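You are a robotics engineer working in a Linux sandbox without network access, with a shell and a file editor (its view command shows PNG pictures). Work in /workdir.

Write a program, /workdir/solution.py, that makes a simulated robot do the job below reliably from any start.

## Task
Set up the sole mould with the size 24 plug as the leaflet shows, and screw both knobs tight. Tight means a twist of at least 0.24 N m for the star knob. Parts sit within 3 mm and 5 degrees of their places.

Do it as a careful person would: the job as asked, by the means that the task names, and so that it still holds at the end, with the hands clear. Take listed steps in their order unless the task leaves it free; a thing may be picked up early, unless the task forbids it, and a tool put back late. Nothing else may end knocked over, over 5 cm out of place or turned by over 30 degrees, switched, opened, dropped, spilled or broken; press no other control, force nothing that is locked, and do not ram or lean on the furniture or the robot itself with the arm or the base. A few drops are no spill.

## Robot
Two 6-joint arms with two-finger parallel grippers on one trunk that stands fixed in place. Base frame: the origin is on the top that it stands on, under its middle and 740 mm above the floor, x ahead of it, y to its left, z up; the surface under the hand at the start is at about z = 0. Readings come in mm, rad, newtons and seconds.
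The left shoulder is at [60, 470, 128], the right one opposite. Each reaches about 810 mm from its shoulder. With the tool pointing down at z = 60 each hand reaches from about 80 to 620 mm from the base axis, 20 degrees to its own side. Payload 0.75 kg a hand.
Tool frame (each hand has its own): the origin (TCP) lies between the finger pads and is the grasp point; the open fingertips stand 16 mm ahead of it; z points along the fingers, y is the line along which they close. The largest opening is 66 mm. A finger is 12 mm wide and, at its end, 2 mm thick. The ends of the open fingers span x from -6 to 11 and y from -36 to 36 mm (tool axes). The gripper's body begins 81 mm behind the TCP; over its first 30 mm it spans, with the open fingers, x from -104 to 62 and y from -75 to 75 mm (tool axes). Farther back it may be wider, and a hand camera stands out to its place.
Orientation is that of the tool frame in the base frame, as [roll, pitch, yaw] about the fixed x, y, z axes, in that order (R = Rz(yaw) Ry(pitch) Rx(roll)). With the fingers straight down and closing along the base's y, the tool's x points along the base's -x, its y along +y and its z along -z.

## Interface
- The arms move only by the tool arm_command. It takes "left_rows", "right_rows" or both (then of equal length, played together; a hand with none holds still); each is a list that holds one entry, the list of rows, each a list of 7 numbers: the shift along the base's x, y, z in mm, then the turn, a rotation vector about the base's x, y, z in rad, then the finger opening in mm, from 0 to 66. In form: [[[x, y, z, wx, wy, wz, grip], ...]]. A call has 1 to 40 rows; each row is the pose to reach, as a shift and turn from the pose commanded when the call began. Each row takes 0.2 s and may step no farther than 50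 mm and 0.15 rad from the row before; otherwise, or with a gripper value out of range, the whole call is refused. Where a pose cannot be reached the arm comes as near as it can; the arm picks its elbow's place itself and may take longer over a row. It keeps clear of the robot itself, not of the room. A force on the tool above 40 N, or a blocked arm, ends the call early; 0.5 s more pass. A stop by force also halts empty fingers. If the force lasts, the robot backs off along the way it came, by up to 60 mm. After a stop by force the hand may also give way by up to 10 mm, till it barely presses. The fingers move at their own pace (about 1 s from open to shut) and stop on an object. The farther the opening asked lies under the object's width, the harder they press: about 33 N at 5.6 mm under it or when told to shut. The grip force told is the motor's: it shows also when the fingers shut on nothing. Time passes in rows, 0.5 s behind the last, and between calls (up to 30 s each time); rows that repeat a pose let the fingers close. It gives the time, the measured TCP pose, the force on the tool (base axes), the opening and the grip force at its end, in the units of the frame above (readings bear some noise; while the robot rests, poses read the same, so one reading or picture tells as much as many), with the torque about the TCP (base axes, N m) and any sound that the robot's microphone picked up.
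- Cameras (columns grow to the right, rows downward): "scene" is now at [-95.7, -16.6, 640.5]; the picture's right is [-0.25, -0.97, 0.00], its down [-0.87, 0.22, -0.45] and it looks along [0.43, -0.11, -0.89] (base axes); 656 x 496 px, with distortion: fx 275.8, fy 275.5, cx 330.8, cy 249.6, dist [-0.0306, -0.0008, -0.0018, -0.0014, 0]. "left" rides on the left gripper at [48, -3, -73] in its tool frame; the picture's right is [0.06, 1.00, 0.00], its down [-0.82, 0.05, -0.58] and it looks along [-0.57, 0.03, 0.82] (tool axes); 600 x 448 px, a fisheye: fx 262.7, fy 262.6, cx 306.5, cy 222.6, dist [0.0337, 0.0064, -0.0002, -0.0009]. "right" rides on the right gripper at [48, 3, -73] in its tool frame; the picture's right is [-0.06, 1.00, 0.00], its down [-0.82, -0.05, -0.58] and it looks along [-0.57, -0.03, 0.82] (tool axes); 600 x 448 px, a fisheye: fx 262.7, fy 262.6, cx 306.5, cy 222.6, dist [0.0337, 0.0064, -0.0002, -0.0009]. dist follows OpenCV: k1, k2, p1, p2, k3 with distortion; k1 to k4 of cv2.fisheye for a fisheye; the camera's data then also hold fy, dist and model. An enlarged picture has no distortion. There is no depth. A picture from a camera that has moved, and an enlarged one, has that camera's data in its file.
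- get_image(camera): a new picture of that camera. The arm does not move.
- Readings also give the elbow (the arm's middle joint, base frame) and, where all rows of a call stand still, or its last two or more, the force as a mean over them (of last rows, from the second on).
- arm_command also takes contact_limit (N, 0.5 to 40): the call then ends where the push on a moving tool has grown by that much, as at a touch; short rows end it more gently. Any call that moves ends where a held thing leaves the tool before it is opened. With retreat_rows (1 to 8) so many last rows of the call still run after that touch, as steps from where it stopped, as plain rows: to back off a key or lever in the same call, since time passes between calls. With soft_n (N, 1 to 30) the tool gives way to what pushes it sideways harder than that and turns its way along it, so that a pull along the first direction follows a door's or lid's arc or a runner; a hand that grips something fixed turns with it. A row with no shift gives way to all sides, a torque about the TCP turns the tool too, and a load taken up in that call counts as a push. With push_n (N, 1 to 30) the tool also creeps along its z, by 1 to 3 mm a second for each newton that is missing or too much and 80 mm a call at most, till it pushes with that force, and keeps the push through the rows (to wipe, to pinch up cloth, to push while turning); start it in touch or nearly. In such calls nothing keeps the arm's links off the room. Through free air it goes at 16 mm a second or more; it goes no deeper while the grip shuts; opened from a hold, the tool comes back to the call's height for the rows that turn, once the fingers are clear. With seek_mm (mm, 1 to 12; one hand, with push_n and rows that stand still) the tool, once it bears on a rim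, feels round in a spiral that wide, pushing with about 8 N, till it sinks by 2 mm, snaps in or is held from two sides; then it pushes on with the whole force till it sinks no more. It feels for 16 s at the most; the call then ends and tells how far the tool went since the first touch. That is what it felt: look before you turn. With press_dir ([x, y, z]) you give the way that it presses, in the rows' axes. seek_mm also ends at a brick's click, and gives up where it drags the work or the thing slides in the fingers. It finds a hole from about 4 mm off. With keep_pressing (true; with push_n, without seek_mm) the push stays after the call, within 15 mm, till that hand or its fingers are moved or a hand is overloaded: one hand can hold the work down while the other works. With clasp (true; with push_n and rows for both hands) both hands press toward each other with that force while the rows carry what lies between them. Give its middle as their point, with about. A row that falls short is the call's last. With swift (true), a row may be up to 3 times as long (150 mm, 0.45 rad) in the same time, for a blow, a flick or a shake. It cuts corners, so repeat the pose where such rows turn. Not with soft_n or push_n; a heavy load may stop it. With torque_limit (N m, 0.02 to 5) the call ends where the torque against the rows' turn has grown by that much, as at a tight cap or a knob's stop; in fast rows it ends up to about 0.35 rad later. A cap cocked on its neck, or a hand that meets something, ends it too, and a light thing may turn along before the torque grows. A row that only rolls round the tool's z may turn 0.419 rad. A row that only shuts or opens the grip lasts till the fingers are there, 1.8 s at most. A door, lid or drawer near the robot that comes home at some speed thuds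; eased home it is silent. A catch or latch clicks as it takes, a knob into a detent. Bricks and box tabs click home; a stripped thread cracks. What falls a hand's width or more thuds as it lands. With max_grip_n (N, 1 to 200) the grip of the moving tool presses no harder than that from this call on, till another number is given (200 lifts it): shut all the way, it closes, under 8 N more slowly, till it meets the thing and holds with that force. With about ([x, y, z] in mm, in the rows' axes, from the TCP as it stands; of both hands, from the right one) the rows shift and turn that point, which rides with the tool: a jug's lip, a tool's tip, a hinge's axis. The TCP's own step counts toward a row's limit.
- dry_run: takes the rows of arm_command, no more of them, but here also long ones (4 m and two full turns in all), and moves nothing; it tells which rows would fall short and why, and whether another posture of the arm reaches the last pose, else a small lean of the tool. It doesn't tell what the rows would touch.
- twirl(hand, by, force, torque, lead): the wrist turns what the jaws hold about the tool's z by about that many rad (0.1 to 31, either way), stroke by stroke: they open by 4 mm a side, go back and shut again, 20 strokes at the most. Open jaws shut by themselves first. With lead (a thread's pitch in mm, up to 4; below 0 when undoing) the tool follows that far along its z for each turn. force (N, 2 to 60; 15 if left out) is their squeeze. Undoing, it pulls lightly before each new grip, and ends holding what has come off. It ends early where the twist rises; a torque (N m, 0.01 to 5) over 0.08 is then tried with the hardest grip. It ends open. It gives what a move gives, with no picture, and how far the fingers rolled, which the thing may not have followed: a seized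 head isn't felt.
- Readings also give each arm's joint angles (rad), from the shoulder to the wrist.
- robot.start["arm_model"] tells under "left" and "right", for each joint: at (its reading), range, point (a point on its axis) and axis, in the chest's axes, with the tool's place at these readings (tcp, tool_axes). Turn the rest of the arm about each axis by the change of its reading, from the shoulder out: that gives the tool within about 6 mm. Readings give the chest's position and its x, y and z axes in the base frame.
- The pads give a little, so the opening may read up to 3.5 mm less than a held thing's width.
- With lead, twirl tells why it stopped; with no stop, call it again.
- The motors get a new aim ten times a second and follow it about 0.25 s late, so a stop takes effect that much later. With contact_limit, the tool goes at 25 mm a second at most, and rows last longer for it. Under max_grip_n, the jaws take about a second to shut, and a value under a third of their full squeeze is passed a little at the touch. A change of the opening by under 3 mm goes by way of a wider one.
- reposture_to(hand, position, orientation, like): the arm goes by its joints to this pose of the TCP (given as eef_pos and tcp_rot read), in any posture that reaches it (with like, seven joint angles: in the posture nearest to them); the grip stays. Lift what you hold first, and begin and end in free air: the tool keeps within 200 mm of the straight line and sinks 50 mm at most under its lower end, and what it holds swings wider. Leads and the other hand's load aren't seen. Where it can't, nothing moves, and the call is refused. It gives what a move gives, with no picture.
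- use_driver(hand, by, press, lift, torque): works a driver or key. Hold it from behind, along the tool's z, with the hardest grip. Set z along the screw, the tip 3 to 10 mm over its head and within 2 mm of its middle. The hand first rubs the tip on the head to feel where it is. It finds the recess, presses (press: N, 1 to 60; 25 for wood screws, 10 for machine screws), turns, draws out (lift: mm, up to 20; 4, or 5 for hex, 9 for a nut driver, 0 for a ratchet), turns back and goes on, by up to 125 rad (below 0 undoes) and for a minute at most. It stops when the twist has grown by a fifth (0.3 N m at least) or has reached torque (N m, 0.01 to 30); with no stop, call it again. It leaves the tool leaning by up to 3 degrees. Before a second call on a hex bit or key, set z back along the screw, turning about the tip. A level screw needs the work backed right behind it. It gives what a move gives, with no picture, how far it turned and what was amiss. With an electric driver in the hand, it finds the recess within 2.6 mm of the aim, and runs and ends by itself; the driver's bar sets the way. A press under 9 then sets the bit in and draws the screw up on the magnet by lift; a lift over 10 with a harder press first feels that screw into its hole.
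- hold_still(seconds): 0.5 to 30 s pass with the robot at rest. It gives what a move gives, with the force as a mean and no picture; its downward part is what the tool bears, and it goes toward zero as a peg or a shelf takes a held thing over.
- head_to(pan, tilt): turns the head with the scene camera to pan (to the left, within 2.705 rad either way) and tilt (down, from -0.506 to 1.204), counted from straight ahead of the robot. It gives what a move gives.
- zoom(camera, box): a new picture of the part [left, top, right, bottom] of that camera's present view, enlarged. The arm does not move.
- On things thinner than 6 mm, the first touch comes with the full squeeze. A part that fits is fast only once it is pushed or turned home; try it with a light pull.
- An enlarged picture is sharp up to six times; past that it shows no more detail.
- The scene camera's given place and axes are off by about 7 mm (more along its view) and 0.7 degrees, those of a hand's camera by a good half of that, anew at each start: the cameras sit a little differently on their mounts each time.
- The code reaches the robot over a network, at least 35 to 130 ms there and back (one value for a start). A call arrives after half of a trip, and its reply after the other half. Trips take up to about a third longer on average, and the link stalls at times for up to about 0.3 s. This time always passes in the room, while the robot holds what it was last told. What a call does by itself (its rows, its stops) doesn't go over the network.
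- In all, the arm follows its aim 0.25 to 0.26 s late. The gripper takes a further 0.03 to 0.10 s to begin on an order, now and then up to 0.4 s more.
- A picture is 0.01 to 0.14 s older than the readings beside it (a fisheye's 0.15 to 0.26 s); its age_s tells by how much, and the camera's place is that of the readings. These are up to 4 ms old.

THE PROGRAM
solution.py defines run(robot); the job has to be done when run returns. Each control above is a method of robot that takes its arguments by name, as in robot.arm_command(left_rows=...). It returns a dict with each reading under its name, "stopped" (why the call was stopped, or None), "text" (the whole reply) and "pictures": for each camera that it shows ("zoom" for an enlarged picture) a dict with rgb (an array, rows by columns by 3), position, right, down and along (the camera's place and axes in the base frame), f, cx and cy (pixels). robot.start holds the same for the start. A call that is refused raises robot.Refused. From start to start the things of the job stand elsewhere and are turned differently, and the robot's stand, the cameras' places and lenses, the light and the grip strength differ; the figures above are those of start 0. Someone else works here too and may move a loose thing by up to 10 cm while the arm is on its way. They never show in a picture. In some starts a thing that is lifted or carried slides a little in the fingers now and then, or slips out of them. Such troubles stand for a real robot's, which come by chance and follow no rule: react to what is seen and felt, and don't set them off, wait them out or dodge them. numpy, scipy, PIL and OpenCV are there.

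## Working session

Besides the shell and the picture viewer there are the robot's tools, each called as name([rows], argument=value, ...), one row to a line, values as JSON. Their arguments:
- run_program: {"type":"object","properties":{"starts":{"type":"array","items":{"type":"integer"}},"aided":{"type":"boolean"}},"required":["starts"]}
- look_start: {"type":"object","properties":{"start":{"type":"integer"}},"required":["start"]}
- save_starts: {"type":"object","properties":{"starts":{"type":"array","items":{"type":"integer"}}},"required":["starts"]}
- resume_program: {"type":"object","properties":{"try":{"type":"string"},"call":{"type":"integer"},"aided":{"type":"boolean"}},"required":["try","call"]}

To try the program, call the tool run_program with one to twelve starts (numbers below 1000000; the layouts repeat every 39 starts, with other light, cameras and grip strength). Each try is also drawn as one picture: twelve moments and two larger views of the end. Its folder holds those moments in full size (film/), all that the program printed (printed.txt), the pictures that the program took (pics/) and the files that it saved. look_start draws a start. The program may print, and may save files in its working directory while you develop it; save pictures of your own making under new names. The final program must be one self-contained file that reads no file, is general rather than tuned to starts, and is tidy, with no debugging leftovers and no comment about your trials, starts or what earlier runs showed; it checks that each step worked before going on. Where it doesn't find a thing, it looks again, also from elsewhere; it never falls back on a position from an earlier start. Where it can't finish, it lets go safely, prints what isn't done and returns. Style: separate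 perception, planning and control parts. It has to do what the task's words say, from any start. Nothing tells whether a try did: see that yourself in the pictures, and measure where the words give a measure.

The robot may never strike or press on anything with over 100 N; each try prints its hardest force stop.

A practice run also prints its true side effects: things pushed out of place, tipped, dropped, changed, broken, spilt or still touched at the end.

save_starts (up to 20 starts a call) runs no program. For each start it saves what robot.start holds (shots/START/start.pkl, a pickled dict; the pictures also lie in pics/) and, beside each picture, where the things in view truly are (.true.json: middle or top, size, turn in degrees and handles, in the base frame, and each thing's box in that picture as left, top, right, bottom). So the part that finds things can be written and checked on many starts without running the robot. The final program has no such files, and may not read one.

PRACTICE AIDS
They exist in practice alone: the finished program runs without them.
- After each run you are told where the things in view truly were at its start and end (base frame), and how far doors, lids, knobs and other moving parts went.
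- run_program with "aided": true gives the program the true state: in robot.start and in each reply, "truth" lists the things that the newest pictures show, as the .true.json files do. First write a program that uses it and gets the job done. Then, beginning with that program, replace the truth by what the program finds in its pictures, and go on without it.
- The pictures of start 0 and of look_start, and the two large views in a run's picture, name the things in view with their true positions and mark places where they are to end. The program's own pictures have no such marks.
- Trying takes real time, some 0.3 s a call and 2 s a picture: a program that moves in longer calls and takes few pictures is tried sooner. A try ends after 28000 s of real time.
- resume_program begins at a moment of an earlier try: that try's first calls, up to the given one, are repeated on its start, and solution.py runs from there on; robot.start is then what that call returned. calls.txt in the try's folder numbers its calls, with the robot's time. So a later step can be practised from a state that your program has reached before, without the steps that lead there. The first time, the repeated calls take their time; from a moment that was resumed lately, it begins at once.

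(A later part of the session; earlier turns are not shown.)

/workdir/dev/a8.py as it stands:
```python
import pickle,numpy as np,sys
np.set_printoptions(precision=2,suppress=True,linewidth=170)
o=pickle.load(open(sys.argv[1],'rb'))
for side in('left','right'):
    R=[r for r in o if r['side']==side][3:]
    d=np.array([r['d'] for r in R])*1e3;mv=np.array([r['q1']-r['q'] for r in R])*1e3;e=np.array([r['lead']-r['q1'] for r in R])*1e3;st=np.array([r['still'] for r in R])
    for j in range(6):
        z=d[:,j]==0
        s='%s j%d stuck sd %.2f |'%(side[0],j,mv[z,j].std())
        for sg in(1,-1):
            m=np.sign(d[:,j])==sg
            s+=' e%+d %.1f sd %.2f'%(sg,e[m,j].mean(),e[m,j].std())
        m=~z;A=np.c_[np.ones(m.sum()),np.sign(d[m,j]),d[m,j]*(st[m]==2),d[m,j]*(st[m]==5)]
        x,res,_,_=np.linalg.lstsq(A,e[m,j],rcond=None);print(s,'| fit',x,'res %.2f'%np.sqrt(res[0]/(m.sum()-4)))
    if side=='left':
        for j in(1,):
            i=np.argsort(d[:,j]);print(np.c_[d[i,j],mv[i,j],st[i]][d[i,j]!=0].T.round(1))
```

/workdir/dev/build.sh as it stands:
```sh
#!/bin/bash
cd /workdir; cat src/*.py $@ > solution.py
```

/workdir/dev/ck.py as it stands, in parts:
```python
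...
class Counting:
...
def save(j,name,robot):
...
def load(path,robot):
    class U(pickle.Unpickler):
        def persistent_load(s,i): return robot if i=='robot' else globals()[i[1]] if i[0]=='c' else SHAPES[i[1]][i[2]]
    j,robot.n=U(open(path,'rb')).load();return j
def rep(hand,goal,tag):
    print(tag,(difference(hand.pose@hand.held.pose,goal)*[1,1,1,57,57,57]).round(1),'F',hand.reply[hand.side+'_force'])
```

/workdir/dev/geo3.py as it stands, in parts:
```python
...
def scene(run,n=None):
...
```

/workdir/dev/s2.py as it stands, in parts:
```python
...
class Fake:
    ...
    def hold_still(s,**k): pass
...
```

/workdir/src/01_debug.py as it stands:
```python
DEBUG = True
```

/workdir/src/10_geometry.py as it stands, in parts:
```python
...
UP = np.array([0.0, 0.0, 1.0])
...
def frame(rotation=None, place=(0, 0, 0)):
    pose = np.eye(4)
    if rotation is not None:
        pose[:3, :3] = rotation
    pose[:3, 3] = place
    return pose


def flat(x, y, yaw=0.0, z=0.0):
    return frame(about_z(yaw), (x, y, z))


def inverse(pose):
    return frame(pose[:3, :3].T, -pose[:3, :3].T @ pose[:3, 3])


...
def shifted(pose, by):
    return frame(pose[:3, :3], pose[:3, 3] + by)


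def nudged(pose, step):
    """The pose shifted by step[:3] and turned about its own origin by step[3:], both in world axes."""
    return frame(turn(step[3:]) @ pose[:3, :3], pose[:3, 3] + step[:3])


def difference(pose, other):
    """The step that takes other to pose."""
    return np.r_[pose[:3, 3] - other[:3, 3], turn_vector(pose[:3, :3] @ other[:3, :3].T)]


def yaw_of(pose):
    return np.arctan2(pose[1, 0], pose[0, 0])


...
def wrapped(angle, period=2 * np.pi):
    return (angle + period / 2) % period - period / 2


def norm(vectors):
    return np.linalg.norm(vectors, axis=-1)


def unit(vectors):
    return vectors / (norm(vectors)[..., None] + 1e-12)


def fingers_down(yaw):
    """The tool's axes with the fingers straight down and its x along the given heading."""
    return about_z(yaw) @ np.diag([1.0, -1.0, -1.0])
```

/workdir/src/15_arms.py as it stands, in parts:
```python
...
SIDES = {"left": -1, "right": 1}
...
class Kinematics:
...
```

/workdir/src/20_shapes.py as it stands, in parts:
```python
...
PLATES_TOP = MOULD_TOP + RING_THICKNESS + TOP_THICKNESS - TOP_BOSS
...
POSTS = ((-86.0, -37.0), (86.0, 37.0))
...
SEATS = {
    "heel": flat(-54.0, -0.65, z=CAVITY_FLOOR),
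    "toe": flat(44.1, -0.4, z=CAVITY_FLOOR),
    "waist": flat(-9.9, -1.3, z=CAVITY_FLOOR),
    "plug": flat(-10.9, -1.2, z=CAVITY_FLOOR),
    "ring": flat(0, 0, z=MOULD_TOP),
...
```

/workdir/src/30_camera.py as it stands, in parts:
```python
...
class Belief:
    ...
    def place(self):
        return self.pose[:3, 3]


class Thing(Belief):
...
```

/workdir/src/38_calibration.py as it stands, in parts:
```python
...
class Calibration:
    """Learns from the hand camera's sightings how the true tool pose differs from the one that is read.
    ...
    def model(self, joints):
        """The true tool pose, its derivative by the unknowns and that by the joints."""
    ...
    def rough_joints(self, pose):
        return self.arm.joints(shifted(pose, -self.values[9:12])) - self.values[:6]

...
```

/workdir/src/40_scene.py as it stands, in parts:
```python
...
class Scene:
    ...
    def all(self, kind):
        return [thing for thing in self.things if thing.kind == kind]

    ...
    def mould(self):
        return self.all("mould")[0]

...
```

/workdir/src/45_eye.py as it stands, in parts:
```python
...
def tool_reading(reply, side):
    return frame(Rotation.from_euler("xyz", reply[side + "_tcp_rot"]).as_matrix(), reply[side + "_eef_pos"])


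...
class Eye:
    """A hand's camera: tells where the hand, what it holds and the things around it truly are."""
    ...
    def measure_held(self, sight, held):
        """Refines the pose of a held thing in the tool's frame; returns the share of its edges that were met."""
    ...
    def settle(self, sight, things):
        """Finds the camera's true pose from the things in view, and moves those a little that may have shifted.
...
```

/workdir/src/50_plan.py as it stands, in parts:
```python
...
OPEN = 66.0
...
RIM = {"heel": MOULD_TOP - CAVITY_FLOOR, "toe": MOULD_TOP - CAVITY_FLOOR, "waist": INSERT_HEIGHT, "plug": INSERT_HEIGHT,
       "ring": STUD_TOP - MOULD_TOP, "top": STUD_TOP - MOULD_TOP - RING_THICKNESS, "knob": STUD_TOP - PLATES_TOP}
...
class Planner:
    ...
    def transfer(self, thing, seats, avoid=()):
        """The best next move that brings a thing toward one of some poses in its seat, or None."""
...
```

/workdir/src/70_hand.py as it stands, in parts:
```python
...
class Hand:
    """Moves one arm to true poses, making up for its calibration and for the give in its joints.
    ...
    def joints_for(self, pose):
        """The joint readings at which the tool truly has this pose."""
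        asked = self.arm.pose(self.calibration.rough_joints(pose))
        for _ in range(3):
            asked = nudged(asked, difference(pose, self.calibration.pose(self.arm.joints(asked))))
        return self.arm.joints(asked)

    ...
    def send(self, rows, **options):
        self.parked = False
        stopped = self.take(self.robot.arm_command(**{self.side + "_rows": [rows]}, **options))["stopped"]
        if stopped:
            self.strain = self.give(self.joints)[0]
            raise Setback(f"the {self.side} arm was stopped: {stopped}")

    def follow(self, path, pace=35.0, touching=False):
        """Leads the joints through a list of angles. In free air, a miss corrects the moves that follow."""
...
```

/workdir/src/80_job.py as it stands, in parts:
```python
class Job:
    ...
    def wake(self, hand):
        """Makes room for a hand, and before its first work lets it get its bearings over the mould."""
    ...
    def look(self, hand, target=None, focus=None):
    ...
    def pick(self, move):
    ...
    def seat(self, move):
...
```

```bash
cd /workdir; cat >> dev/a8.py <<'EOF'
for side in('left','right'):
    R=[r for r in o if r['side']==side][3:]
    d=np.array([r['d'] for r in R])*1e3;e=np.array([r['lead']-r['q1'] for r in R])*1e3
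    for j in (0,3,5,2):
        res=np.full(len(d),np.nan)
        for sg in(1,-1):
            m=(np.sign(d[:,j])==sg);res[m]=e[m,j]-e[m,j].mean()
        print(side,j,'ac',[round(np.nanmean(res[k:]*res[:len(res)-k])/np.nanvar(res),2) for k in(1,2,3,5,8)])
        if j==0: print(res[~np.isnan(res)].round(1))
EOF
python3 dev/a8.py runs/021_start0/o.pkl | tail -16; grep -n "down1 \|tiny\|down2cl" runs/01[5-7]_start11/printed.txt | cut -c1-100 | sed -n 10,42p
```

```text
r j2 stuck sd 9.14 | e+1 -1.3 sd 8.24 e-1 -19.0 sd 8.25 | fit [-9.98 11.78 -0.37 -0.53] res 8.41
r j3 stuck sd 1.02 | e+1 0.8 sd 1.75 e-1 -2.7 sd 2.05 | fit [-1.06  1.8   0.05 -0.07] res 1.93
r j4 stuck sd 7.03 | e+1 4.9 sd 6.44 e-1 0.8 sd 4.82 | fit [ 2.73  2.15 -0.11  0.05] res 5.94
r j5 stuck sd 1.74 | e+1 2.9 sd 2.76 e-1 -1.3 sd 2.10 | fit [ 0.75  2.45  0.04 -0.1 ] res 2.54
left 0 ac [np.float64(0.0), np.float64(0.41), np.float64(0.15), np.float64(0.11), np.float64(-0.08)]
[-3.3 -0.6 -1.9  2.6 -1.5 -0.9 -1.5 -1.8 -1.1 -1.7 -0.8  1.4 -2.3 -0.1 -0.2  1.4  0.7 -0.4  0.8  2.6  0.7 -0.6 -0.3 -0.4 -0.9  1.6 -1.1  0.  -0.2  2.6  0.2  2.7 -0.6
 -0.1  1.3 -1.2  1.9  0.8  0.9  1.9 -0.5]
left 3 ac [np.float64(-0.16), np.float64(-0.3), np.float64(-0.15), np.float64(-0.02), np.float64(0.07)]
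left 5 ac [np.float64(-0.11), np.float64(-0.08), np.float64(0.09), np.float64(0.21), np.float64(-0.13)]
left 2 ac [np.float64(0.26), np.float64(0.13), np.float64(-0.0), np.float64(0.08), np.float64(-0.06)]
right 0 ac [np.float64(-0.13), np.float64(-0.31), np.float64(0.28), np.float64(0.2), np.float64(0.09)]
[-0.4  0.2  2.1 -0.9  0.7 -1.1  1.3  0.1 -1.1  2.7  0.  -1.  -0.9  0.7 -0.9 -0.6  1.7 -0.   0.7 -0.1  1.  -0.1  0.4 -2.3 -0.3 -3.7 -0.9 -2.5  1.6  0.7 -0.2  1.7 -0.4
  2.9 -0.7 -1.3  0.7  1.8  1.5 -6.2  0.8  1.3 -0.9  1.5  0.3]
right 3 ac [np.float64(-0.27), np.float64(0.02), np.float64(0.21), np.float64(0.15), np.float64(-0.18)]
right 5 ac [np.float64(0.01), np.float64(0.51), np.float64(0.08), np.float64(0.0), np.float64(0.01)]
right 2 ac [np.float64(0.08), np.float64(-0.2), np.float64(-0.38), np.float64(0.33), np.float64(-0.37)]
runs/017_start11/printed.txt:30:tiny [  0.7  -1.8  -4.1 -10.6   1.   -3.6] [1080.  730.  796.   -3. 
runs/017_start11/printed.txt:31:tiny [  0.7  -1.8  -4.1 -10.6   1.   -3.6] [1080.  730.  796.   -3. 
runs/017_start11/printed.txt:32:tiny [  0.7  -1.8  -4.  -10.6   1.   -3.6] [1080.  730.  796.   -3. 
runs/017_start11/printed.txt:33:down1 [  0.7  -1.8  -3.9 -10.6   1.   -3.6] [1080.  730.  796.   -3.
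runs/017_start11/printed.txt:34:down1 [ 0.8 -1.8 -4.5 -8.6  2.  -3.6] [1080.  730.  798.   -3. 1623.
runs/017_start11/printed.txt:35:down1 [ 1.  -1.4 -4.5 -6.6  0.  -3.6] [1080.  730.  798.   -3. 1621.
runs/017_start11/printed.txt:36:down1 [ 1.1 -1.6 -4.9 -6.6  0.  -3.6] [1080.  730.  799.   -3. 1620.
runs/017_start11/printed.txt:37:down1 [ 0.9 -1.4 -6.2 -6.6  0.  -3.6] [1080.  728.  805.   -3. 1614.
runs/017_start11/printed.txt:38:down1 [ 1.  -1.6 -7.9 -6.6  0.  -3.6] [1080.  728.  812.   -3. 1609.
runs/017_start11/printed.txt:39:down1 [ 1.  -1.6 -8.  -6.6  0.  -3.6] [1080.  728.  812.   -3. 1609.
runs/017_start11/printed.txt:40:down1 [ 1.3 -1.1 -8.  -4.6 -2.  -3.6] [1080.  728.  812.   -3. 1606.
runs/017_start11/printed.txt:41:down1 [ 1.3 -1.4 -8.8 -4.6 -2.  -3.6] [1080.  728.  815.   -3. 1604.
runs/017_start11/printed.txt:42:down1 [ 1.2 -1.1 -9.9 -4.6 -2.  -3.6] [1080.  728.  819.   -3. 1599.
runs/017_start11/printed.txt:43:down1 [  1.2  -1.2 -11.3  -4.6  -2.   -3.6] [1080.  728.  824.   -3.
runs/017_start11/printed.txt:44:down1 [  1.2  -1.3 -12.7  -4.6   0.   -3.6] [1080.  728.  829.   -3.
runs/017_start11/printed.txt:45:down1 [  1.2  -1.7 -13.5  -7.6   0.   -3.6] [1080.  726.  833.   -3.
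runs/017_start11/printed.txt:46:down1 [  1.1  -1.8 -15.   -7.6   0.   -3.6] [1080.  726.  838.   -3.
runs/017_start11/printed.txt:47:down1 [  1.3  -1.5 -15.5  -5.6   0.   -3.6] [1080.  726.  840.   -3.
runs/017_start11/printed.txt:48:down1 [  1.2  -1.7 -16.5  -7.6   0.   -3.6] [1080.  726.  843.   -3.
runs/017_start11/printed.txt:49:down1 [  1.4  -1.5 -16.6  -5.6  -2.   -3.6] [1080.  726.  843.   -3.
runs/017_start11/printed.txt:50:down1 [  1.4  -1.8 -18.8  -7.6   0.   -3.6] [1080.  726.  852.   -3.
runs/017_start11/printed.txt:51:down1 [  1.3  -1.6 -19.4  -4.6  -2.   -3.6] [1080.  726.  853.   -3.
runs/017_start11/printed.txt:52:down1 [  1.1  -1.6 -21.2  -4.6   0.   -3.6] [1080.  726.  860.   -3.
runs/017_start11/printed.txt:63:down2cl [  1.3  -1.6 -29.9  -1.6  -3.   -3.6] [1080.  724.  892.   -
runs/017_start11/printed.txt:64:down2cl [  1.1  -2.2 -33.8  -4.6  -2.   -3.6] [1080.  724.  906.   -
runs/017_start11/printed.txt:65:down2cl [  1.4  -1.9 -34.   -3.6  -2.   -3.6] [1080.  724.  908.   -
runs/017_start11/printed.txt:66:down2cl [  1.2  -2.3 -37.5  -3.6  -2.   -3.6] [1080.  724.  918.   -
runs/017_start11/printed.txt:67:down2cl [  1.3  -2.3 -37.7  -3.6  -2.   -3.6] [1080.  724.  918.   -
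runs/017_start11/printed.txt:68:down2cl [  1.3  -1.9 -38.9   0.4  -3.   -3.6] [1080.  724.  923.   -
runs/017_start11/printed.txt:69:down2cl [  1.1  -2.4 -42.   -1.6  -3.   -3.6] [1080.  723.  934.   -
runs/017_start11/printed.txt:70:down2cl [  1.4  -1.9 -42.1   0.4  -3.   -3.6] [1080.  723.  934.   -
runs/017_start11/printed.txt:71:down2cl [  1.8  -1.5 -43.2   3.6  -5.   -3.6] [1080.  723.  937.   -
runs/017_start11/printed.txt:72:down2cl [  1.5  -2.  -45.6   1.6  -5.   -3.6] [1080.  723.  946.   -
```

```bash
cd /workdir; cat > dev/t10.py <<'EOF'
def run(robot):
    np.set_printoptions(precision=2,suppress=True,linewidth=200)
    global DEBUG;DEBUG=False
    h=Hand(robot,'left')
    P=h.arm.shoulder*[1,1,0]+[500,0,110];B=frame(fingers_down(np.pi),P)
    h.follow([h.joints_for(shifted(B,[-100,0,100]))]);h.follow([h.joints_for(B)])
    def mv(*v): h.send([[*map(float,x),0,0,0,66.] for x in v]);return difference(tool_reading(h.reply,'left'),B)*[1,1,1,1e3,1e3,1e3]
    def stat(tag,E):
        E=np.array(E);A=np.c_[np.ones(len(E)),np.arange(len(E))];r=E-A@np.linalg.lstsq(A,E,rcond=None)[0]
        print(tag,'sd',r.std(0,ddof=2),'slope',np.linalg.lstsq(A,E,rcond=None)[0][1,:3])
    u=np.array([0,.5,-1.]);u/=norm(u)
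    for tag,step,rows in(('.3',.3,1),('.6',.6,1),('1',1,1),('2',2,1),('3x10',3,10),('3',3,1)):
        h.follow([h.joints_for(B)]);mv(u*15,u*15)
        stat(tag,[mv(*[u*step*(k+1)/rows for k in range(rows)]) for _ in range(16)])
    h.follow([h.joints_for(B)]);mv(u*15,u*15)
    stat('outback',[mv(-u*25,-u*25,-u*25,-u*5,0*u,0*u) for _ in range(16)])
    stat('outback+1',[mv(-u*25,-u*25,-u*25,-u*5,u,u) for _ in range(16)])
    E=[]
    for _ in range(14):
        mv(-u*25,-u*25);mv(u*23,u*23);E.append([mv(u*.5) for _ in range(4)][-1])
    stat('big+small',E)
EOF
dev/build.sh dev/t10.py
```

```text
(no output)
```

run_program(starts=[2], aided=true)

```text
start 2: the program ran to its end; ended at 254 s after 228 calls; force stops 0; side effects: none; picture: runs/026_start2/film.png
truly, at the start (base frame, mm): heel insert middle [168.0, 269.0, 8.0], turned 59.0 degrees; waist insert middle [74.0, 322.0, 8.0], turned -78.0 degrees; toe insert middle [206.0, 134.0, 8.0], turned -176.0 degrees; size plug middle [207.0, -328.0, 8.0], turned 72.0 degrees; ring plate middle [429.0, 199.0, 7.0], turned 67.0 degrees; top plate middle [448.0, -440.0, 22.0], turned 180.0 degrees; star knob middle [316.0, -252.0, 14.0], turned 174.0 degrees; star knob middle [483.0, -237.0, 14.0], turned 114.0 degrees; mould leaflet middle [634.0, -70.0, 133.0], turned -90.0 degrees; size plug middle [255.0, -380.0, 8.0], turned -90.0 degrees; size plug middle [310.0, -410.0, 8.0], turned -90.0 degrees
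truly, at the end (base frame, mm): heel insert middle [168.0, 269.0, 8.0], turned 59.0 degrees; waist insert middle [74.0, 322.0, 8.0], turned -78.0 degrees; toe insert middle [206.0, 134.0, 8.0], turned -176.0 degrees; size plug middle [207.0, -328.0, 8.0], turned 72.0 degrees; ring plate middle [429.0, 199.0, 7.0], turned 67.0 degrees; top plate middle [448.0, -440.0, 22.0], turned 180.0 degrees; star knob middle [316.0, -252.0, 14.0], turned 174.0 degrees; star knob middle [483.0, -237.0, 14.0], turned 114.0 degrees; mould leaflet middle [634.0, -70.0, 133.0], turned -90.0 degrees; size plug middle [255.0, -380.0, 8.0], turned -90.0 degrees; size plug middle [310.0, -410.0, 8.0], turned -90.0 degrees
.3 sd [0.31 0.07 0.4  0.   1.86 0.63] slope [ 0.04  0.02 -0.22]
.6 sd [0.3  0.41 0.4  0.   1.55 0.56] slope [ 0.14  0.23 -0.31]
1 sd [0.45 0.25 0.56 0.   1.51 0.  ] slope [-0.01  0.42 -0.64]
2 sd [0.37 0.42 1.02 0.   2.08 0.32] slope [ 0.06  0.9  -1.52]
3x10 sd [0.37 0.4  1.08 0.   2.25 0.56] slope [-0.    1.27 -2.35]
3 sd [0.48 0.47 0.51 0.45 1.66 0.83] slope [ 0.05  1.24 -2.62]
outback sd [0.73 1.2  1.26 0.   2.6  0.76] slope [-0.02 -0.02  0.1 ]
outback+1 sd [0.57 1.06 1.39 0.   2.12 1.01] slope [ 0.06  0.31 -0.65]
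big+small sd [0.88 0.8  1.33 0.38 2.44 0.93] slope [-0.01 -0.13  0.1 ]
```

```bash
cd /workdir; cat > src/70_hand.py <<'EOF'
# ======================================================================================================
# Control
# ======================================================================================================

class Setback(Exception):
    """A step did not work; it may work after a new look at the table."""


class Hand:
    """Moves one arm to true poses, making up for its calibration and for the give in its joints.

    A joint rests below its command by its sag and trails it by its friction, so the command leads by both.
    What a move still misses by is partly added to the moves that follow.
    """

    def __init__(self, robot, side):
        self.robot, self.side = robot, side
        self.arm = Kinematics(robot.start, side)
        self.calibration = Calibration(self.arm)
        self.eye = Eye(robot, side, self.calibration)
        self.grip = OPEN
        self.held = None
        self.parked = False
        self.take(robot.start)
        self.command = self.command_for(self.joints)

    def take(self, reply):
        self.reply = reply
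        self.joints = self.arm.joints(tool_reading(reply, self.side))
        self.opening = reply[self.side + "_gripper_width"]
        self.push = reply[self.side + "_force"][2]
        return reply

    @property
    def pose(self):
        return self.calibration.pose(self.joints)

    def command_for(self, joints, way=0.0):
        """The command that brings the joints to these angles, each turning the given way (-1 to 1)."""
        reach = norm((self.arm.pose(joints)[:3, 3] - self.arm.shoulder)[:2]) / 1000
        sag = np.array([0, 0.040 * reach, 0.008, 0, 0, 0])
        friction = np.array([0.0014, 0.027 * reach, 0.005, 0.0015, 0.0035, 0.0023])
        return joints - sag + way * friction

    def joints_for(self, pose):
        """The joint readings at which the tool truly has this pose."""
        asked = self.arm.pose(self.calibration.rough_joints(pose))
        for _ in range(3):
            asked = nudged(asked, difference(pose, self.calibration.pose(self.arm.joints(asked))))
        return self.arm.joints(asked)

    def dry_run(self, path):
        """What the robot says about a way through a list of joint angles, and how many rows that took."""
        origin, before, rows, last = self.arm.pose(self.command), self.joints, [], np.zeros(3)
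        for joints in path:
            count = int(np.clip(abs(joints - before).max() / 0.3, 1, 36 // len(path)))
            for k in range(count):
                step = difference(self.arm.pose(self.command_for(before + (joints - before) * (k + 1) / count)), origin)
                turns = [step[3:] + 2 * np.pi * whole * unit(step[3:]) for whole in (-1, 0, 1)]
                last = turns[np.argmin(norm(turns - last))]
                rows.append([*map(float, step[:3]), *map(float, last), float(self.grip)])
            before = joints
        try:
            return self.robot.dry_run(**{self.side + "_rows": [rows]})["text"], len(rows)
        except self.robot.Refused as why:
            DEBUG and print("  dry refused", why)
            return "", len(rows)

    def can_follow(self, path):
        text = self.dry_run(path)[0]
        DEBUG and "fall short" in text and print("  dry:", text[:300])
        return "fall short" not in text

    def can_reach(self, poses):
        text, count = self.dry_run([self.joints_for(pose) for pose in poses])
        return str(count) not in re.findall(r"\d+", text.split("(")[0])

    def send(self, rows, **options):
        self.parked = False
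        stopped = self.take(self.robot.arm_command(**{self.side + "_rows": [rows]}, **options))["stopped"]
        if stopped:
            self.command = self.joints
            raise Setback(f"the {self.side} arm was stopped: {stopped}")

    def drive(self, commands, pace):
        """Leads the command through a list of joint angles, by pace mm a row at most."""
        poses = [self.arm.pose(self.command)]
        for before, joints in zip([self.command] + commands, commands):
            probes = [self.arm.pose(before + (joints - before) * k / 8) for k in range(9)]
            steps = np.array([difference(b, a) for a, b in zip(probes, probes[1:])])
            count = int(np.ceil(8 * max(norm(steps[:, :3]).max() / pace, norm(steps[:, 3:]).max() / 0.14, 0.1)))
            poses += [self.arm.pose(before + (joints - before) * (k + 1) / count) for k in range(count)]
        origin, rows = poses[0], []
        for previous, pose in zip(poses, poses[1:] + poses[-1:]):
            if len(rows) == 40 or norm(difference(pose, origin)[3:]) > 2.8:
                self.send(rows)
                origin, rows = previous, []
            rows.append([*map(float, difference(pose, origin)), float(self.grip)])
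        self.send(rows)
        self.command = commands[-1]

    def follow(self, path, pace=35.0, steer=0.5):
        """Leads the joints through a list of angles."""
        ways = np.clip(np.diff([self.joints, *path], axis=0) / 0.002, -1, 1)
        self.drive([self.command_for(joints, way) for joints, way in zip(path, ways)], pace)
        self.command = self.command - steer * (path[-1] - self.joints)

    def go(self, *poses, pace=15.0, steer=0.5):
        """Moves along straight lines."""
        path, before = [], self.pose
        for pose in poses:
            step = difference(pose, before)
            count = 1 + int(norm(step[:3]) / 15)
            path += [self.joints_for(nudged(before, step * (k + 1) / count)) for k in range(count)]
            before = pose
        self.follow(path, pace, steer)

    def glide(self, pose, step=2.0, steer=0.4):
        """Moves a short way in small steps, which the arm follows best. Where it may touch, steer is zero."""
        start, end = self.joints, self.joints_for(pose)
        count = 1 + int(norm(difference(pose, self.pose)[:3]) / step)
        for k in range(count):
            aim = start + (end - start) * (k + 1) / count
            way = np.where(abs(end - start) > 0.003, np.sign(end - start), np.clip((aim - self.joints) / 0.001, -1, 1))
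            way[1] = np.sign(end - start)[1]
            self.drive([self.command_for(aim, way)], 15.0)
            self.command = self.command - steer * (aim - self.joints)

    def set_grip(self, opening):
        self.grip = opening
        self.send([[0.0] * 6 + [float(opening)]] * 2)


EOF
cat > dev/t7.py <<'EOF'
def run(robot):
    np.set_printoptions(precision=2,suppress=True,linewidth=200)
    global DEBUG;DEBUG=False
    rng=np.random.default_rng(0)
    h=Hand(robot,'left')
    for r in (490,560):
        B=frame(fingers_down(np.pi+.4),h.arm.shoulder*[1,1,0]+[r,0,45]);E={}
        for k in range(10):
            h.follow([h.joints_for(shifted(B,[-100,60,90]))]);T=shifted(B,[*rng.normal(0,1.5,2),30]);h.follow([h.joints_for(T)])
            def log(tag): E.setdefault(tag,[]).append(difference(h.pose,T)*[1,1,1,1000,1000,1000])
            log('route')
            T=shifted(B,[*rng.normal(0,.6,2),12]);h.glide(T,3);log('g12');robot.hold_still(seconds=2.5)
            T=shifted(B,[*rng.normal(0,.2,2),5]);h.glide(T,2);log('g5');robot.hold_still(seconds=2.5)
            T=shifted(B,[0,0,1]);h.glide(T,1.5);log('g1')
            T=shifted(B,[0,0,-2.5]);h.glide(T,1.5,0);log('g-2.5')
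        for k,v in E.items(): print(r,k,'mean',np.mean(v,0),'sd',np.std(v,0))
EOF
dev/build.sh dev/t7.py
```

```text
(no output)
```

run_program(starts=[2], aided=true)

```text
start 2: the program ran to its end; ended at 521 s after 415 calls; force stops 0; side effects: none; picture: runs/027_start2/film.png
truly, at the start (base frame, mm): heel insert middle [168.0, 269.0, 8.0], turned 59.0 degrees; waist insert middle [74.0, 322.0, 8.0], turned -78.0 degrees; toe insert middle [206.0, 134.0, 8.0], turned -176.0 degrees; size plug middle [207.0, -328.0, 8.0], turned 72.0 degrees; ring plate middle [429.0, 199.0, 7.0], turned 67.0 degrees; top plate middle [448.0, -440.0, 22.0], turned 180.0 degrees; star knob middle [316.0, -252.0, 14.0], turned 174.0 degrees; star knob middle [483.0, -237.0, 14.0], turned 114.0 degrees; mould leaflet middle [634.0, -70.0, 133.0], turned -90.0 degrees; size plug middle [255.0, -380.0, 8.0], turned -90.0 degrees; size plug middle [310.0, -410.0, 8.0], turned -90.0 degrees
truly, at the end (base frame, mm): heel insert middle [168.0, 269.0, 8.0], turned 59.0 degrees; waist insert middle [74.0, 322.0, 8.0], turned -78.0 degrees; toe insert middle [206.0, 134.0, 8.0], turned -176.0 degrees; size plug middle [207.0, -328.0, 8.0], turned 72.0 degrees; ring plate middle [429.0, 199.0, 7.0], turned 67.0 degrees; top plate middle [448.0, -440.0, 22.0], turned 180.0 degrees; star knob middle [316.0, -252.0, 14.0], turned 174.0 degrees; star knob middle [483.0, -237.0, 14.0], turned 114.0 degrees; mould leaflet middle [634.0, -70.0, 133.0], turned -90.0 degrees; size plug middle [255.0, -380.0, 8.0], turned -90.0 degrees; size plug middle [310.0, -410.0, 8.0], turned -90.0 degrees
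490 route mean [-0.37 -0.49 -0.16  0.91 -0.81 -1.61] sd [1.68 1.34 1.51 2.33 2.22 1.54]
490 g12 mean [ 0.15 -0.12 -0.11 -0.03 -0.01 -2.01] sd [0.64 0.48 1.38 2.29 2.78 3.17]
490 g5 mean [ 0.09 -0.18  0.11 -2.   -1.93  0.59] sd [0.55 0.44 0.72 1.81 2.31 1.34]
490 g1 mean [ 0.34  0.5   0.11  1.99 -1.01  1.09] sd [0.48 0.45 0.74 2.3  2.55 1.96]
490 g-2.5 mean [ 0.    0.03 -0.31 -0.09 -0.04 -1.71] sd [0.67 0.67 0.93 2.96 0.99 3.32]
560 route mean [-0.33 -0.39  0.38  0.13  1.03 -1.31] sd [1.12 1.31 1.43 1.73 4.24 2.59]
560 g12 mean [ 0.04  0.18 -0.63  0.65  1.58 -0.21] sd [0.46 0.48 1.55 1.98 2.17 2.64]
560 g5 mean [-0.03  0.03  0.11 -0.56 -0.78 -0.61] sd [0.66 0.66 1.27 1.76 4.15 2.23]
560 g1 mean [ 0.04  0.16 -0.03  0.43 -0.25  0.19] sd [0.66 0.57 1.4  1.39 4.5  1.28]
560 g-2.5 mean [-0.31 -0.12 -0.19 -0.19  0.14  0.19] sd [0.87 0.52 2.39 1.44 4.27 1.28]
```

```bash
cd /workdir; cat > dev/t11.py <<'EOF'
def run(robot):
    np.set_printoptions(precision=2,suppress=True,linewidth=200)
    global DEBUG;DEBUG=False
    rng=np.random.default_rng(0)
    h=Hand(robot,'left')
    B=frame(fingers_down(np.pi+.4),h.arm.shoulder*[1,1,0]+[540,0,45]);h.follow([h.joints_for(shifted(B,[-100,0,100]))]);h.follow([h.joints_for(B)])
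    def rp(c,like):
        T=h.arm.pose(c);h.take(robot.reposture_to(hand=h.side,position=list(map(float,T[:3,3])),orientation=list(map(float,Rotation.from_matrix(T[:3,:3]).as_euler('xyz'))),**({'like':list(map(float,np.insert(c,2,0)))} if like else {})))
    def lower(T,like,rise=6):
        top,end=h.joints_for(shifted(T,rise*UP)),h.joints_for(T);way=np.where(end-top>-.0005,1,-1)
        rp(h.command_for(top-.004*way,-way),like);rp(h.command_for(end,way),like)
        return np.r_[difference(h.pose,T)*[1,1,1,1e3,1e3,1e3],(h.joints-end)*1e3]
    for like in (0,1):
        E=[lower(B,like) for k in range(10)];print('same',like,np.mean(E,0),'\n sd',np.std(E,0))
        E=[lower(nudged(B,rng.normal(0,1,6)*[1,1,1,.005,.005,.005]),like) for k in range(12)];print('rand',like,np.mean(E,0),'\n sd',np.std(E,0))
    print(h.reply['text'][-300:])
    for T in (shifted(B,[0,0,-20]),shifted(B,[0,0,-26])):
        try: print(lower(T,1),h.push,h.reply['time_s'])
        except robot.Refused as e: print('REFUSED',e)
EOF
dev/build.sh dev/t11.py
```

```text
(no output)
```

run_program(starts=[2], aided=true)

```text
start 2: the program ran to its end; ended at 80 s after 94 calls; force stops 0; side effects: none; picture: runs/028_start2/film.png
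truly, at the start (base frame, mm): heel insert middle [168.0, 269.0, 8.0], turned 59.0 degrees; waist insert middle [74.0, 322.0, 8.0], turned -78.0 degrees; toe insert middle [206.0, 134.0, 8.0], turned -176.0 degrees; size plug middle [207.0, -328.0, 8.0], turned 72.0 degrees; ring plate middle [429.0, 199.0, 7.0], turned 67.0 degrees; top plate middle [448.0, -440.0, 22.0], turned 180.0 degrees; star knob middle [316.0, -252.0, 14.0], turned 174.0 degrees; star knob middle [483.0, -237.0, 14.0], turned 114.0 degrees; mould leaflet middle [634.0, -70.0, 133.0], turned -90.0 degrees; size plug middle [255.0, -380.0, 8.0], turned -90.0 degrees; size plug middle [310.0, -410.0, 8.0], turned -90.0 degrees
truly, at the end (base frame, mm): heel insert middle [168.0, 269.0, 8.0], turned 59.0 degrees; waist insert middle [74.0, 322.0, 8.0], turned -78.0 degrees; toe insert middle [206.0, 134.0, 8.0], turned -176.0 degrees; size plug middle [207.0, -328.0, 8.0], turned 72.0 degrees; ring plate middle [429.0, 199.0, 7.0], turned 67.0 degrees; top plate middle [448.0, -440.0, 22.0], turned 180.0 degrees; star knob middle [316.0, -252.0, 14.0], turned 174.0 degrees; star knob middle [483.0, -237.0, 14.0], turned 114.0 degrees; mould leaflet middle [634.0, -70.0, 133.0], turned -90.0 degrees; size plug middle [255.0, -380.0, 8.0], turned -90.0 degrees; size plug middle [310.0, -410.0, 8.0], turned -90.0 degrees
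same 0 [ 0.44  0.59  0.81  2.65 -3.76  1.19 -0.11 -2.07  1.06 -2.72 -2.75  1.67] 
 sd [0.27 0.22 0.27 0.58 1.48 3.1  0.49 1.74 3.46 0.59 3.05 3.2 ]
rand 0 [ 0.47  1.23  0.86  0.6  -2.54  1.3  -2.05 -0.93 -1.21 -0.62 -0.38 -0.61] 
 sd [0.28 0.37 0.41 1.99 2.9  2.97 1.17 2.54 4.34 2.06 4.52 3.85]
same 1 [ 0.5   0.81  0.84 -0.59 -2.09  0.69 -1.72 -0.42 -2.09  0.6   0.42 -1.15] 
 sd [0.35 0.39 0.32 1.8  1.46 0.94 1.28 2.01 3.42 1.85 2.74 1.77]
rand 1 [ 0.42  0.88  0.94  0.97 -3.52  2.43 -1.28 -2.08  0.61 -0.98 -2.05  1.35] 
 sd [0.31 0.55 0.35 1.53 2.79 2.39 1.33 2.35 3.66 1.58 3.92 2.4 ]
-0.02, 0.01, 0.0]
right_gripper_width: 65.9
right_gripper_force: 0.1
right_joint angles: [0.949, 0.532, 0.0, 0.78, 0.0, 1.848, 0.942]
right_elbow: [179.1, -304.0, 355.9]
chest position: [-0.1, 0.0, 127.9]
chest axes: [[1.0, 0.0, 0.0], [0.0, 1.0, 0.0], [0.0, 0.0, 1.0]]
head pan, tilt: [-0.026, 0.976]
[ 0.4   1.4   1.1   0.37  0.16  5.59 -2.45  0.57 -4.85 -0.39  4.45  3.24] 2.0 78.0
[ 0.2   1.2   1.2   0.1  -4.3   2.59 -2.19 -4.07  3.46 -0.1  -3.69  0.43] 0.8 79.7
```

```bash
cd /workdir; python3 - <<'EOF'
def sub(f,a,b):
    s=open(f).read(); assert s.count(a)==1,(f,a,s.count(a)); open(f,'w').write(s.replace(a,b))
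f='src/70_hand.py'
s=open(f).read()
a=s.index('    def follow(self');b=s.index('    def set_grip')
s=s[:a]+'''    def follow(self, path, pace=35.0):
        """Leads the joints through a list of angles."""
        ways = np.clip(np.diff([self.joints, *path], axis=0) / 0.002, -1, 1)
        self.drive([self.command_for(joints, way) for joints, way in zip(path, ways)], pace)
        self.landings = 0

    def go(self, *poses, pace=15.0):
        """Moves along straight lines."""
        path, before = [], self.pose
        for pose in poses:
            step = difference(pose, before)
            count = 1 + int(norm(step[:3]) / 15)
            path += [self.joints_for(nudged(before, step * (k + 1) / count)) for k in range(count)]
            before = pose
        self.follow(path, pace)

    def aim(self, command):
        """Sets a command close to the present one, by the joints, which is the arm's most exact way."""
        pose = self.arm.pose(command)
        try:
            self.check(self.robot.reposture_to(
                hand=self.side, position=pose[:3, 3].tolist(), like=np.insert(command, 2, 0).tolist(),
                orientation=Rotation.from_matrix(pose[:3, :3]).as_euler("xyz").tolist()))
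            self.command = command
        except self.robot.Refused as why:
            DEBUG and print("  reposture refused", why)
            self.drive([command], 15.0)

    def descent(self, pose, rise):
        """The joints above a pose and at it, and the way that each one turns in between."""
        top, end = self.joints_for(shifted(pose, rise * UP)), self.joints_for(pose)
        return top, end, np.where(end - top > -0.0005, 1.0, -1.0)

    def lower(self, pose, rise=5.0, touching=False):
        """Comes down on a pose from above. Each joint arrives from the same side every time, so its miss repeats."""
        top, end, way = self.descent(pose, rise)
        self.aim(self.command_for(top - 0.004 * way, -way))
        self.aim(self.command_for(end, way))
        if not touching:
            self.landings += 1
            self.trim = self.trim + (end - self.joints) / min(self.landings, 3)

    def sway(self, pose, shifts):
        """Sinks to a pose while waist and wrist alone, which have little friction, shift the tool sideways."""
        _, end, way = self.descent(pose, 5.0)
        start, nimble = self.joints, [0, 4]
        slope = self.calibration.model(end)[2][:2, nimble]
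        commands, before = [], start
        for k, shift in enumerate(shifts):
            joints = start + (end - start) * min(1, 2 * (k + 1) / len(shifts))
            joints[nimble] += np.linalg.solve(slope, shift)
            way[nimble] = np.clip((joints - before)[nimble] / 0.001, -1, 1)
            commands.append(self.command_for(joints, way))
            before = joints
        self.drive(commands, 15.0)

'''+s[b:]
open(f,'w').write(s)
sub(f,'''    def send(self, rows, **options):
        self.parked = False
        stopped = self.take(self.robot.arm_command(**{self.side + "_rows": [rows]}, **options))["stopped"]
        if stopped:
            self.command = self.joints
            raise Setback(f"the {self.side} arm was stopped: {stopped}")
''','''    def check(self, reply):
        self.parked = False
        if self.take(reply)["stopped"]:
            self.command = self.joints
            raise Setback(f"the {self.side} arm was stopped: {reply['stopped']}")

    def send(self, rows):
        self.check(self.robot.arm_command(**{self.side + "_rows": [rows]}))
''')
sub(f,'return joints - sag + way * friction','return joints - sag + way * friction + self.trim')
sub(f,'''        self.parked = False
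        self.take(robot.start)''','''        self.parked = False
        self.trim, self.landings = np.zeros(6), 0
        self.take(robot.start)''')
sub(f,'What a move still misses by is partly added to the moves that follow.','The trim is what the last landings still missed by.')
EOF
cat > dev/x3.py <<'EOF'
def knob_pose(self,hand,goal):
    sight=hand.eye.take(hand.joints,hand.opening)
    t=Thing('knob',inverse(hand.pose)@shifted(goal,self.h*UP),[1.5,1.5,4,.01,.01,.3])
    sh=hand.eye.measure_held(sight,t);hand.eye.settle(sight,self.scene.things)
    P=hand.pose@t.pose;self.h=P[2,3]-goal[2,3]
    print('knob %.2f'%sh,difference(P,goal)[:3],'yaw %.1f'%np.degrees(wrapped(yaw_of(P),np.pi/3)),'tool',difference(hand.pose,goal)[:3],hand.joints[5].round(2))
def experiment(self,move):
    hand,goal=move.hand,move.goal;R=self.robot
    global DEBUG;DEBUG=False
    for k in range(3):
        hand.lower(shifted(goal,(RIM['knob']+2)*UP)@inverse(hand.held.pose));self.look(hand);rep(hand,goal,'hover')
    hand.lower(shifted(goal,(RIM['knob']-3.5)*UP)@inverse(hand.held.pose),6,True);self.look(hand);rep(hand,goal,'down')
    save(self,'onstud',R);self.h=11;print(hand.joints)
    for k in range(3):
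        hand.drive([hand.command+[0,0,0,0,0,.6*SIDES[hand.side]]],15);self.look(hand);rep(hand,goal,'turned')
    for k in range(9):
        r=R.twirl(hand=hand.side,by=4.,lead=3.,torque=.35,force=25.);hand.take(r)
        print(r['stopped'],[l for l in r['text'].split('\n') if not l.startswith(('left','right','chest','head'))],r['right_force'],r['right_wrist_torque'],hand.opening)
        knob_pose(self,hand,goal)
        if hand.opening<20: break
Job.experiment=experiment
def run(robot):
    robot=Counting(robot);j=load('/workdir/runs/020_start11/top.pkl',robot)
    for h in j.hands: h.trim=np.zeros(6);h.landings=0;h.command=h.command_for(h.joints)
    j.scene.all('top')[0].pose[2,3]=SEATS['top'][2,3]
    M=j.scene.mould.pose
    t=max(j.scene.all('knob'),key=lambda t:t.place[0])
    m=j.planner.transfer(t,[M@flat(*POSTS[1],k*np.pi/6,PLATES_TOP) for k in range(12)])
    j.wake(m.hand);j.pick(m);j.seat(m)
EOF
dev/build.sh dev/ck.py dev/x3.py
```

```text
(no output)
```

resume_program(try="020_start11", call=410, aided=true)

```text
start 11: the program ran to its end; ended at 902 s after 55 calls; force stops 0; side effects: none; picture: runs/029_start11/film.png
truly, at the start (base frame, mm): heel insert middle [402.0, 225.0, 8.0], turned 45.0 degrees; waist insert middle [171.0, 2.0, 8.0], turned -136.0 degrees; toe insert middle [213.0, 229.0, 8.0], turned -121.0 degrees; size plug middle [99.0, 28.0, 8.0], turned -67.0 degrees; ring plate middle [356.0, 448.0, 7.0], turned -29.0 degrees; top plate middle [403.0, -266.0, 22.0], turned -1.0 degrees; star knob middle [115.0, -196.0, 14.0], turned -35.0 degrees; star knob middle [279.0, -148.0, 14.0], turned -96.0 degrees; sealed wax tin middle [595.0, -370.0, 30.0], turned -78.0 degrees; size plug middle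 [260.0, -310.0, 8.0], turned -90.0 degrees; size plug middle [205.0, -280.0, 8.0], turned -90.0 degrees
truly, at the end (base frame, mm): ring plate middle [315.0, 30.0, 33.0], turned -90.0 degrees; top plate middle [315.0, 30.0, 59.0], turned -90.0 degrees; star knob middle [115.0, -196.0, 14.0], turned -35.0 degrees; star knob middle [352.0, -56.0, 62.0], turned 150.0 degrees; mould leaflet middle [584.0, 30.0, 133.0], turned -90.0 degrees; size plug middle [205.0, -280.0, 8.0], turned -90.0 degrees; size plug middle [260.0, -310.0, 8.0], turned -90.0 degrees; sealed wax tin middle [595.0, -370.0, 30.0], turned -78.0 degrees
3 plug 0.94/33
  at [-0.2 -0.7 -0.3  0.1 -0.2 -0.2]
  gripped 34.3 32.5 27.9
  held 0.92 [-0.2 -0.2  0.4 -0.2 -0.4 -0.2]
  settle 1 [ 0.1  0.2  0.3  0.1 -0.1 -0. ] mould 0.79/95 plug 0.92/18 plug 0.93/33
  held 0.81 [-0.  -0.1  1.   0.2  0.3 -5.5]
  settle 1 [ 0.3 -0.1 -0.5 -0.2 -0.1 -0.1] mould 0.94/103 plug 0.92/28 top 0.99/117
  held 0.89 [ 0.2  0.1 -0.1 -0.2  0.6 -1. ]
  settle 1 [ 0.1 -0.1 -0.5 -0.1 -0.1 -0. ] mould 0.98/80 ring 0.61/17 top 0.96/98
hover [-0.2 -0.9 14.  -0.2  0.3  0.9] F [0.5, 0.4, 1.2]
hover [ 0.3 -0.1 15.4 -0.1  0.2 -0.6] F [0.7, 0.9, 0.8]
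hover [-0.2  0.3 14.  -0.1  0.1 -0.1] F [0.2, 0.0, 0.9]
down [ 0.3  0.3 10.3 -0.1 -0.1 -0. ] F [-0.7, -0.7, 0.9]
CHECKPOINT onstud 441 485.2 627.9
[ 0.98  0.59  1.19 -0.06  1.37 -1.62]
turned [ -0.1   0.2   7.4  -0.3   0.  -34. ] F [1.2, 3.2, 4.8]
turned [  0.3   0.2   7.6   0.1  -0.8 -68.6] F [1.7, -0.7, 4.7]
turned [   0.6    0.1    7.6    0.6   -1.2 -103.1] F [1.8, 0.4, 3.5]
None ['time_s: 661.5', 'fingers rolled: 3.997', 'strokes: 4'] [3.3, 2.4, 0.2] [-0.15, 0.06, -0.03] 52.1
knob 0.94 [0.13 0.41 7.34] yaw 0.3 tool [ 0.2   0.99 36.13] 2.04
None ['time_s: 703.9', 'fingers rolled: 3.997', 'strokes: 3'] [0.0, -0.8, -0.5] [0.08, -0.11, 0.01] 66.0
knob 0.95 [0.08 0.15 6.09] yaw 11.1 tool [-0.95 -1.28 33.57] -0.28
None ['time_s: 724.0', 'fingers rolled: 3.997', 'strokes: 3'] [0.9, 1.4, -0.7] [-0.04, 0.0, -0.01] 52.4
knob 0.89 [0.01 0.28 5.29] yaw 24.0 tool [-2.65  0.15 30.98] 0.54
None ['time_s: 743.6', 'fingers rolled: 3.997', 'strokes: 3'] [0.2, 0.4, -0.5] [0.03, -0.04, 0.03] 52.4
knob 0.96 [-0.19  0.48  5.06] yaw -23.6 tool [-0.5   0.77 33.31] 1.37
None ['time_s: 778.0', 'fingers rolled: 3.997', 'strokes: 4'] [0.2, 0.2, -1.0] [0.12, -0.06, 0.0] 52.4
knob 0.95 [-0.01  0.28  4.1 ] yaw -10.0 tool [ 0.09  0.29 27.34] 2.17
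None ['time_s: 823.9', 'fingers rolled: 3.997', 'strokes: 3'] [-1.3, -2.8, 0.1] [0.12, 0.01, -0.01] 65.8
knob 0.96 [ 0.21 -0.02  2.9 ] yaw 0.0 tool [ 2.83  1.64 21.13] -0.16
None ['time_s: 857.2', 'fingers rolled: 3.997', 'strokes: 4'] [-0.6, -1.0, 0.0] [0.1, -0.12, 0.07] 66.0
knob 0.88 [-0.15  0.22  2.37] yaw 10.0 tool [-1.22  0.23 22.69] 0.68
None ['time_s: 877.5', 'fingers rolled: 3.997', 'strokes: 3'] [-0.2, 0.3, 0.4] [0.03, -0.11, 0.05] 53.0
knob 0.96 [-0.16  0.42  1.74] yaw 21.1 tool [-2.06  1.41 20.49] 1.52
None ['time_s: 901.8', 'fingers rolled: 3.997', 'strokes: 2'] [0.2, 0.2, -0.5] [0.07, -0.06, 0.04] 66.0
knob 0.97 [0.12 0.36 0.91] yaw -28.6 tool [ 0.08  1.51 24.25] 2.48
```

```bash
cd /workdir; grep -v "settle\|held" runs/029_start11/printed.txt | head -16 | cut -c1-330
```

```text
  at [-0.2 -0.7 -0.3  0.1 -0.2 -0.2]
  gripped 34.3 32.5 27.9
hover [-0.2 -0.9 14.  -0.2  0.3  0.9] F [0.5, 0.4, 1.2]
hover [ 0.3 -0.1 15.4 -0.1  0.2 -0.6] F [0.7, 0.9, 0.8]
hover [-0.2  0.3 14.  -0.1  0.1 -0.1] F [0.2, 0.0, 0.9]
down [ 0.3  0.3 10.3 -0.1 -0.1 -0. ] F [-0.7, -0.7, 0.9]
CHECKPOINT onstud 441 485.2 627.9
[ 0.98  0.59  1.19 -0.06  1.37 -1.62]
turned [ -0.1   0.2   7.4  -0.3   0.  -34. ] F [1.2, 3.2, 4.8]
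turned [  0.3   0.2   7.6   0.1  -0.8 -68.6] F [1.7, -0.7, 4.7]
turned [   0.6    0.1    7.6    0.6   -1.2 -103.1] F [1.8, 0.4, 3.5]
None ['time_s: 661.5', 'fingers rolled: 3.997', 'strokes: 4'] [3.3, 2.4, 0.2] [-0.15, 0.06, -0.03] 52.1
knob 0.94 [0.13 0.41 7.34] yaw 0.3 tool [ 0.2   0.99 36.13] 2.04
None ['time_s: 703.9', 'fingers rolled: 3.997', 'strokes: 3'] [0.0, -0.8, -0.5] [0.08, -0.11, 0.01] 66.0
knob 0.95 [0.08 0.15 6.09] yaw 11.1 tool [-0.95 -1.28 33.57] -0.28
None ['time_s: 724.0', 'fingers rolled: 3.997', 'strokes: 3'] [0.9, 1.4, -0.7] [-0.04, 0.0, -0.01] 52.4
```

```bash
cd /workdir; python3 - <<'EOF'
s=open('dev/x3.py').read()
a=s.index("    hand.lower(shifted(goal,(RIM['knob']-3.5)");b=s.index('Job.experiment')
s=s[:a]+'''    hand.lower(shifted(goal,(RIM['knob']-3.5)*UP)@inverse(hand.held.pose),6,True);self.look(hand);rep(hand,goal,'down')
    if (hand.pose@hand.held.pose)[2,3]-goal[2,3]>10.8:
        a=np.linspace(0,6*np.pi,25)[1:];hand.sway(shifted(goal,(RIM['knob']-5)*UP)@inverse(hand.held.pose),np.c_[np.cos(a),np.sin(a)]*np.minimum(1.5,np.minimum(a/3,(a[-1]-a)/2))[:,None]);self.look(hand);rep(hand,goal,'swayed')
    hand.lower(shifted(goal,6*UP)@inverse(hand.held.pose),2,True);self.look(hand);rep(hand,goal,'down')
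    print(hand.arm.limits[5]);sg=SIDES[hand.side];self.h=7.5
    def roll(by,pace,**o):
        n=int(np.ceil(abs(by)/pace));c=hand.command.copy();T=hand.arm.pose(c);z=T[:3,2]
        r=R.arm_command(**{hand.side+'_rows':[[[0,0,0,*map(float,z*by*min(1,(k+1)/n)),float(hand.grip)] for k in range(n+1)]]},**o);hand.take(r)
        hand.command=hand.joints if r['stopped'] else c+[0,0,0,0,0,by*sg]
        return r['stopped'],-np.dot(r[hand.side+'_wrist_torque'],z)
    print(roll(2.6-hand.joints[5]*sg,.3,torque_limit=.2),hand.joints)
    yaw=None
    for k in range(12):
        yaw=yaw_of(hand.pose);hand.set_grip(50);hand.held=None
        print(roll(-5*np.pi/3,.41),hand.joints[5]);knob_pose(self,hand,goal)
        T=frame(fingers_down(yaw+5*np.pi/3),goal[:3,3]+(self.h+28)*UP);hand.lower(T,3);hand.set_grip(0);print('grip',hand.opening)
        if self.h>1.8: print(roll(5*np.pi/3,.3,torque_limit=.2),hand.joints[5],hand.push);continue
        for i in range(52):
            q=hand.joints[5];st,tq=roll(.1,.1);print('%.2f/%.2f/%.1f'%(hand.joints[5],tq,hand.opening),end=' ')
            if tq>.5 or st: break
        else: continue
        print('TIGHT',st,R.hold_still(seconds=1.)[hand.side+'_wrist_torque'],hand.reply['text'][-200:]);hand.set_grip(50);knob_pose(self,hand,goal);break
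'''+s[b:]
open('dev/x3.py','w').write(s)
EOF
dev/build.sh dev/ck.py dev/x3.py
```

```text
(no output)
```

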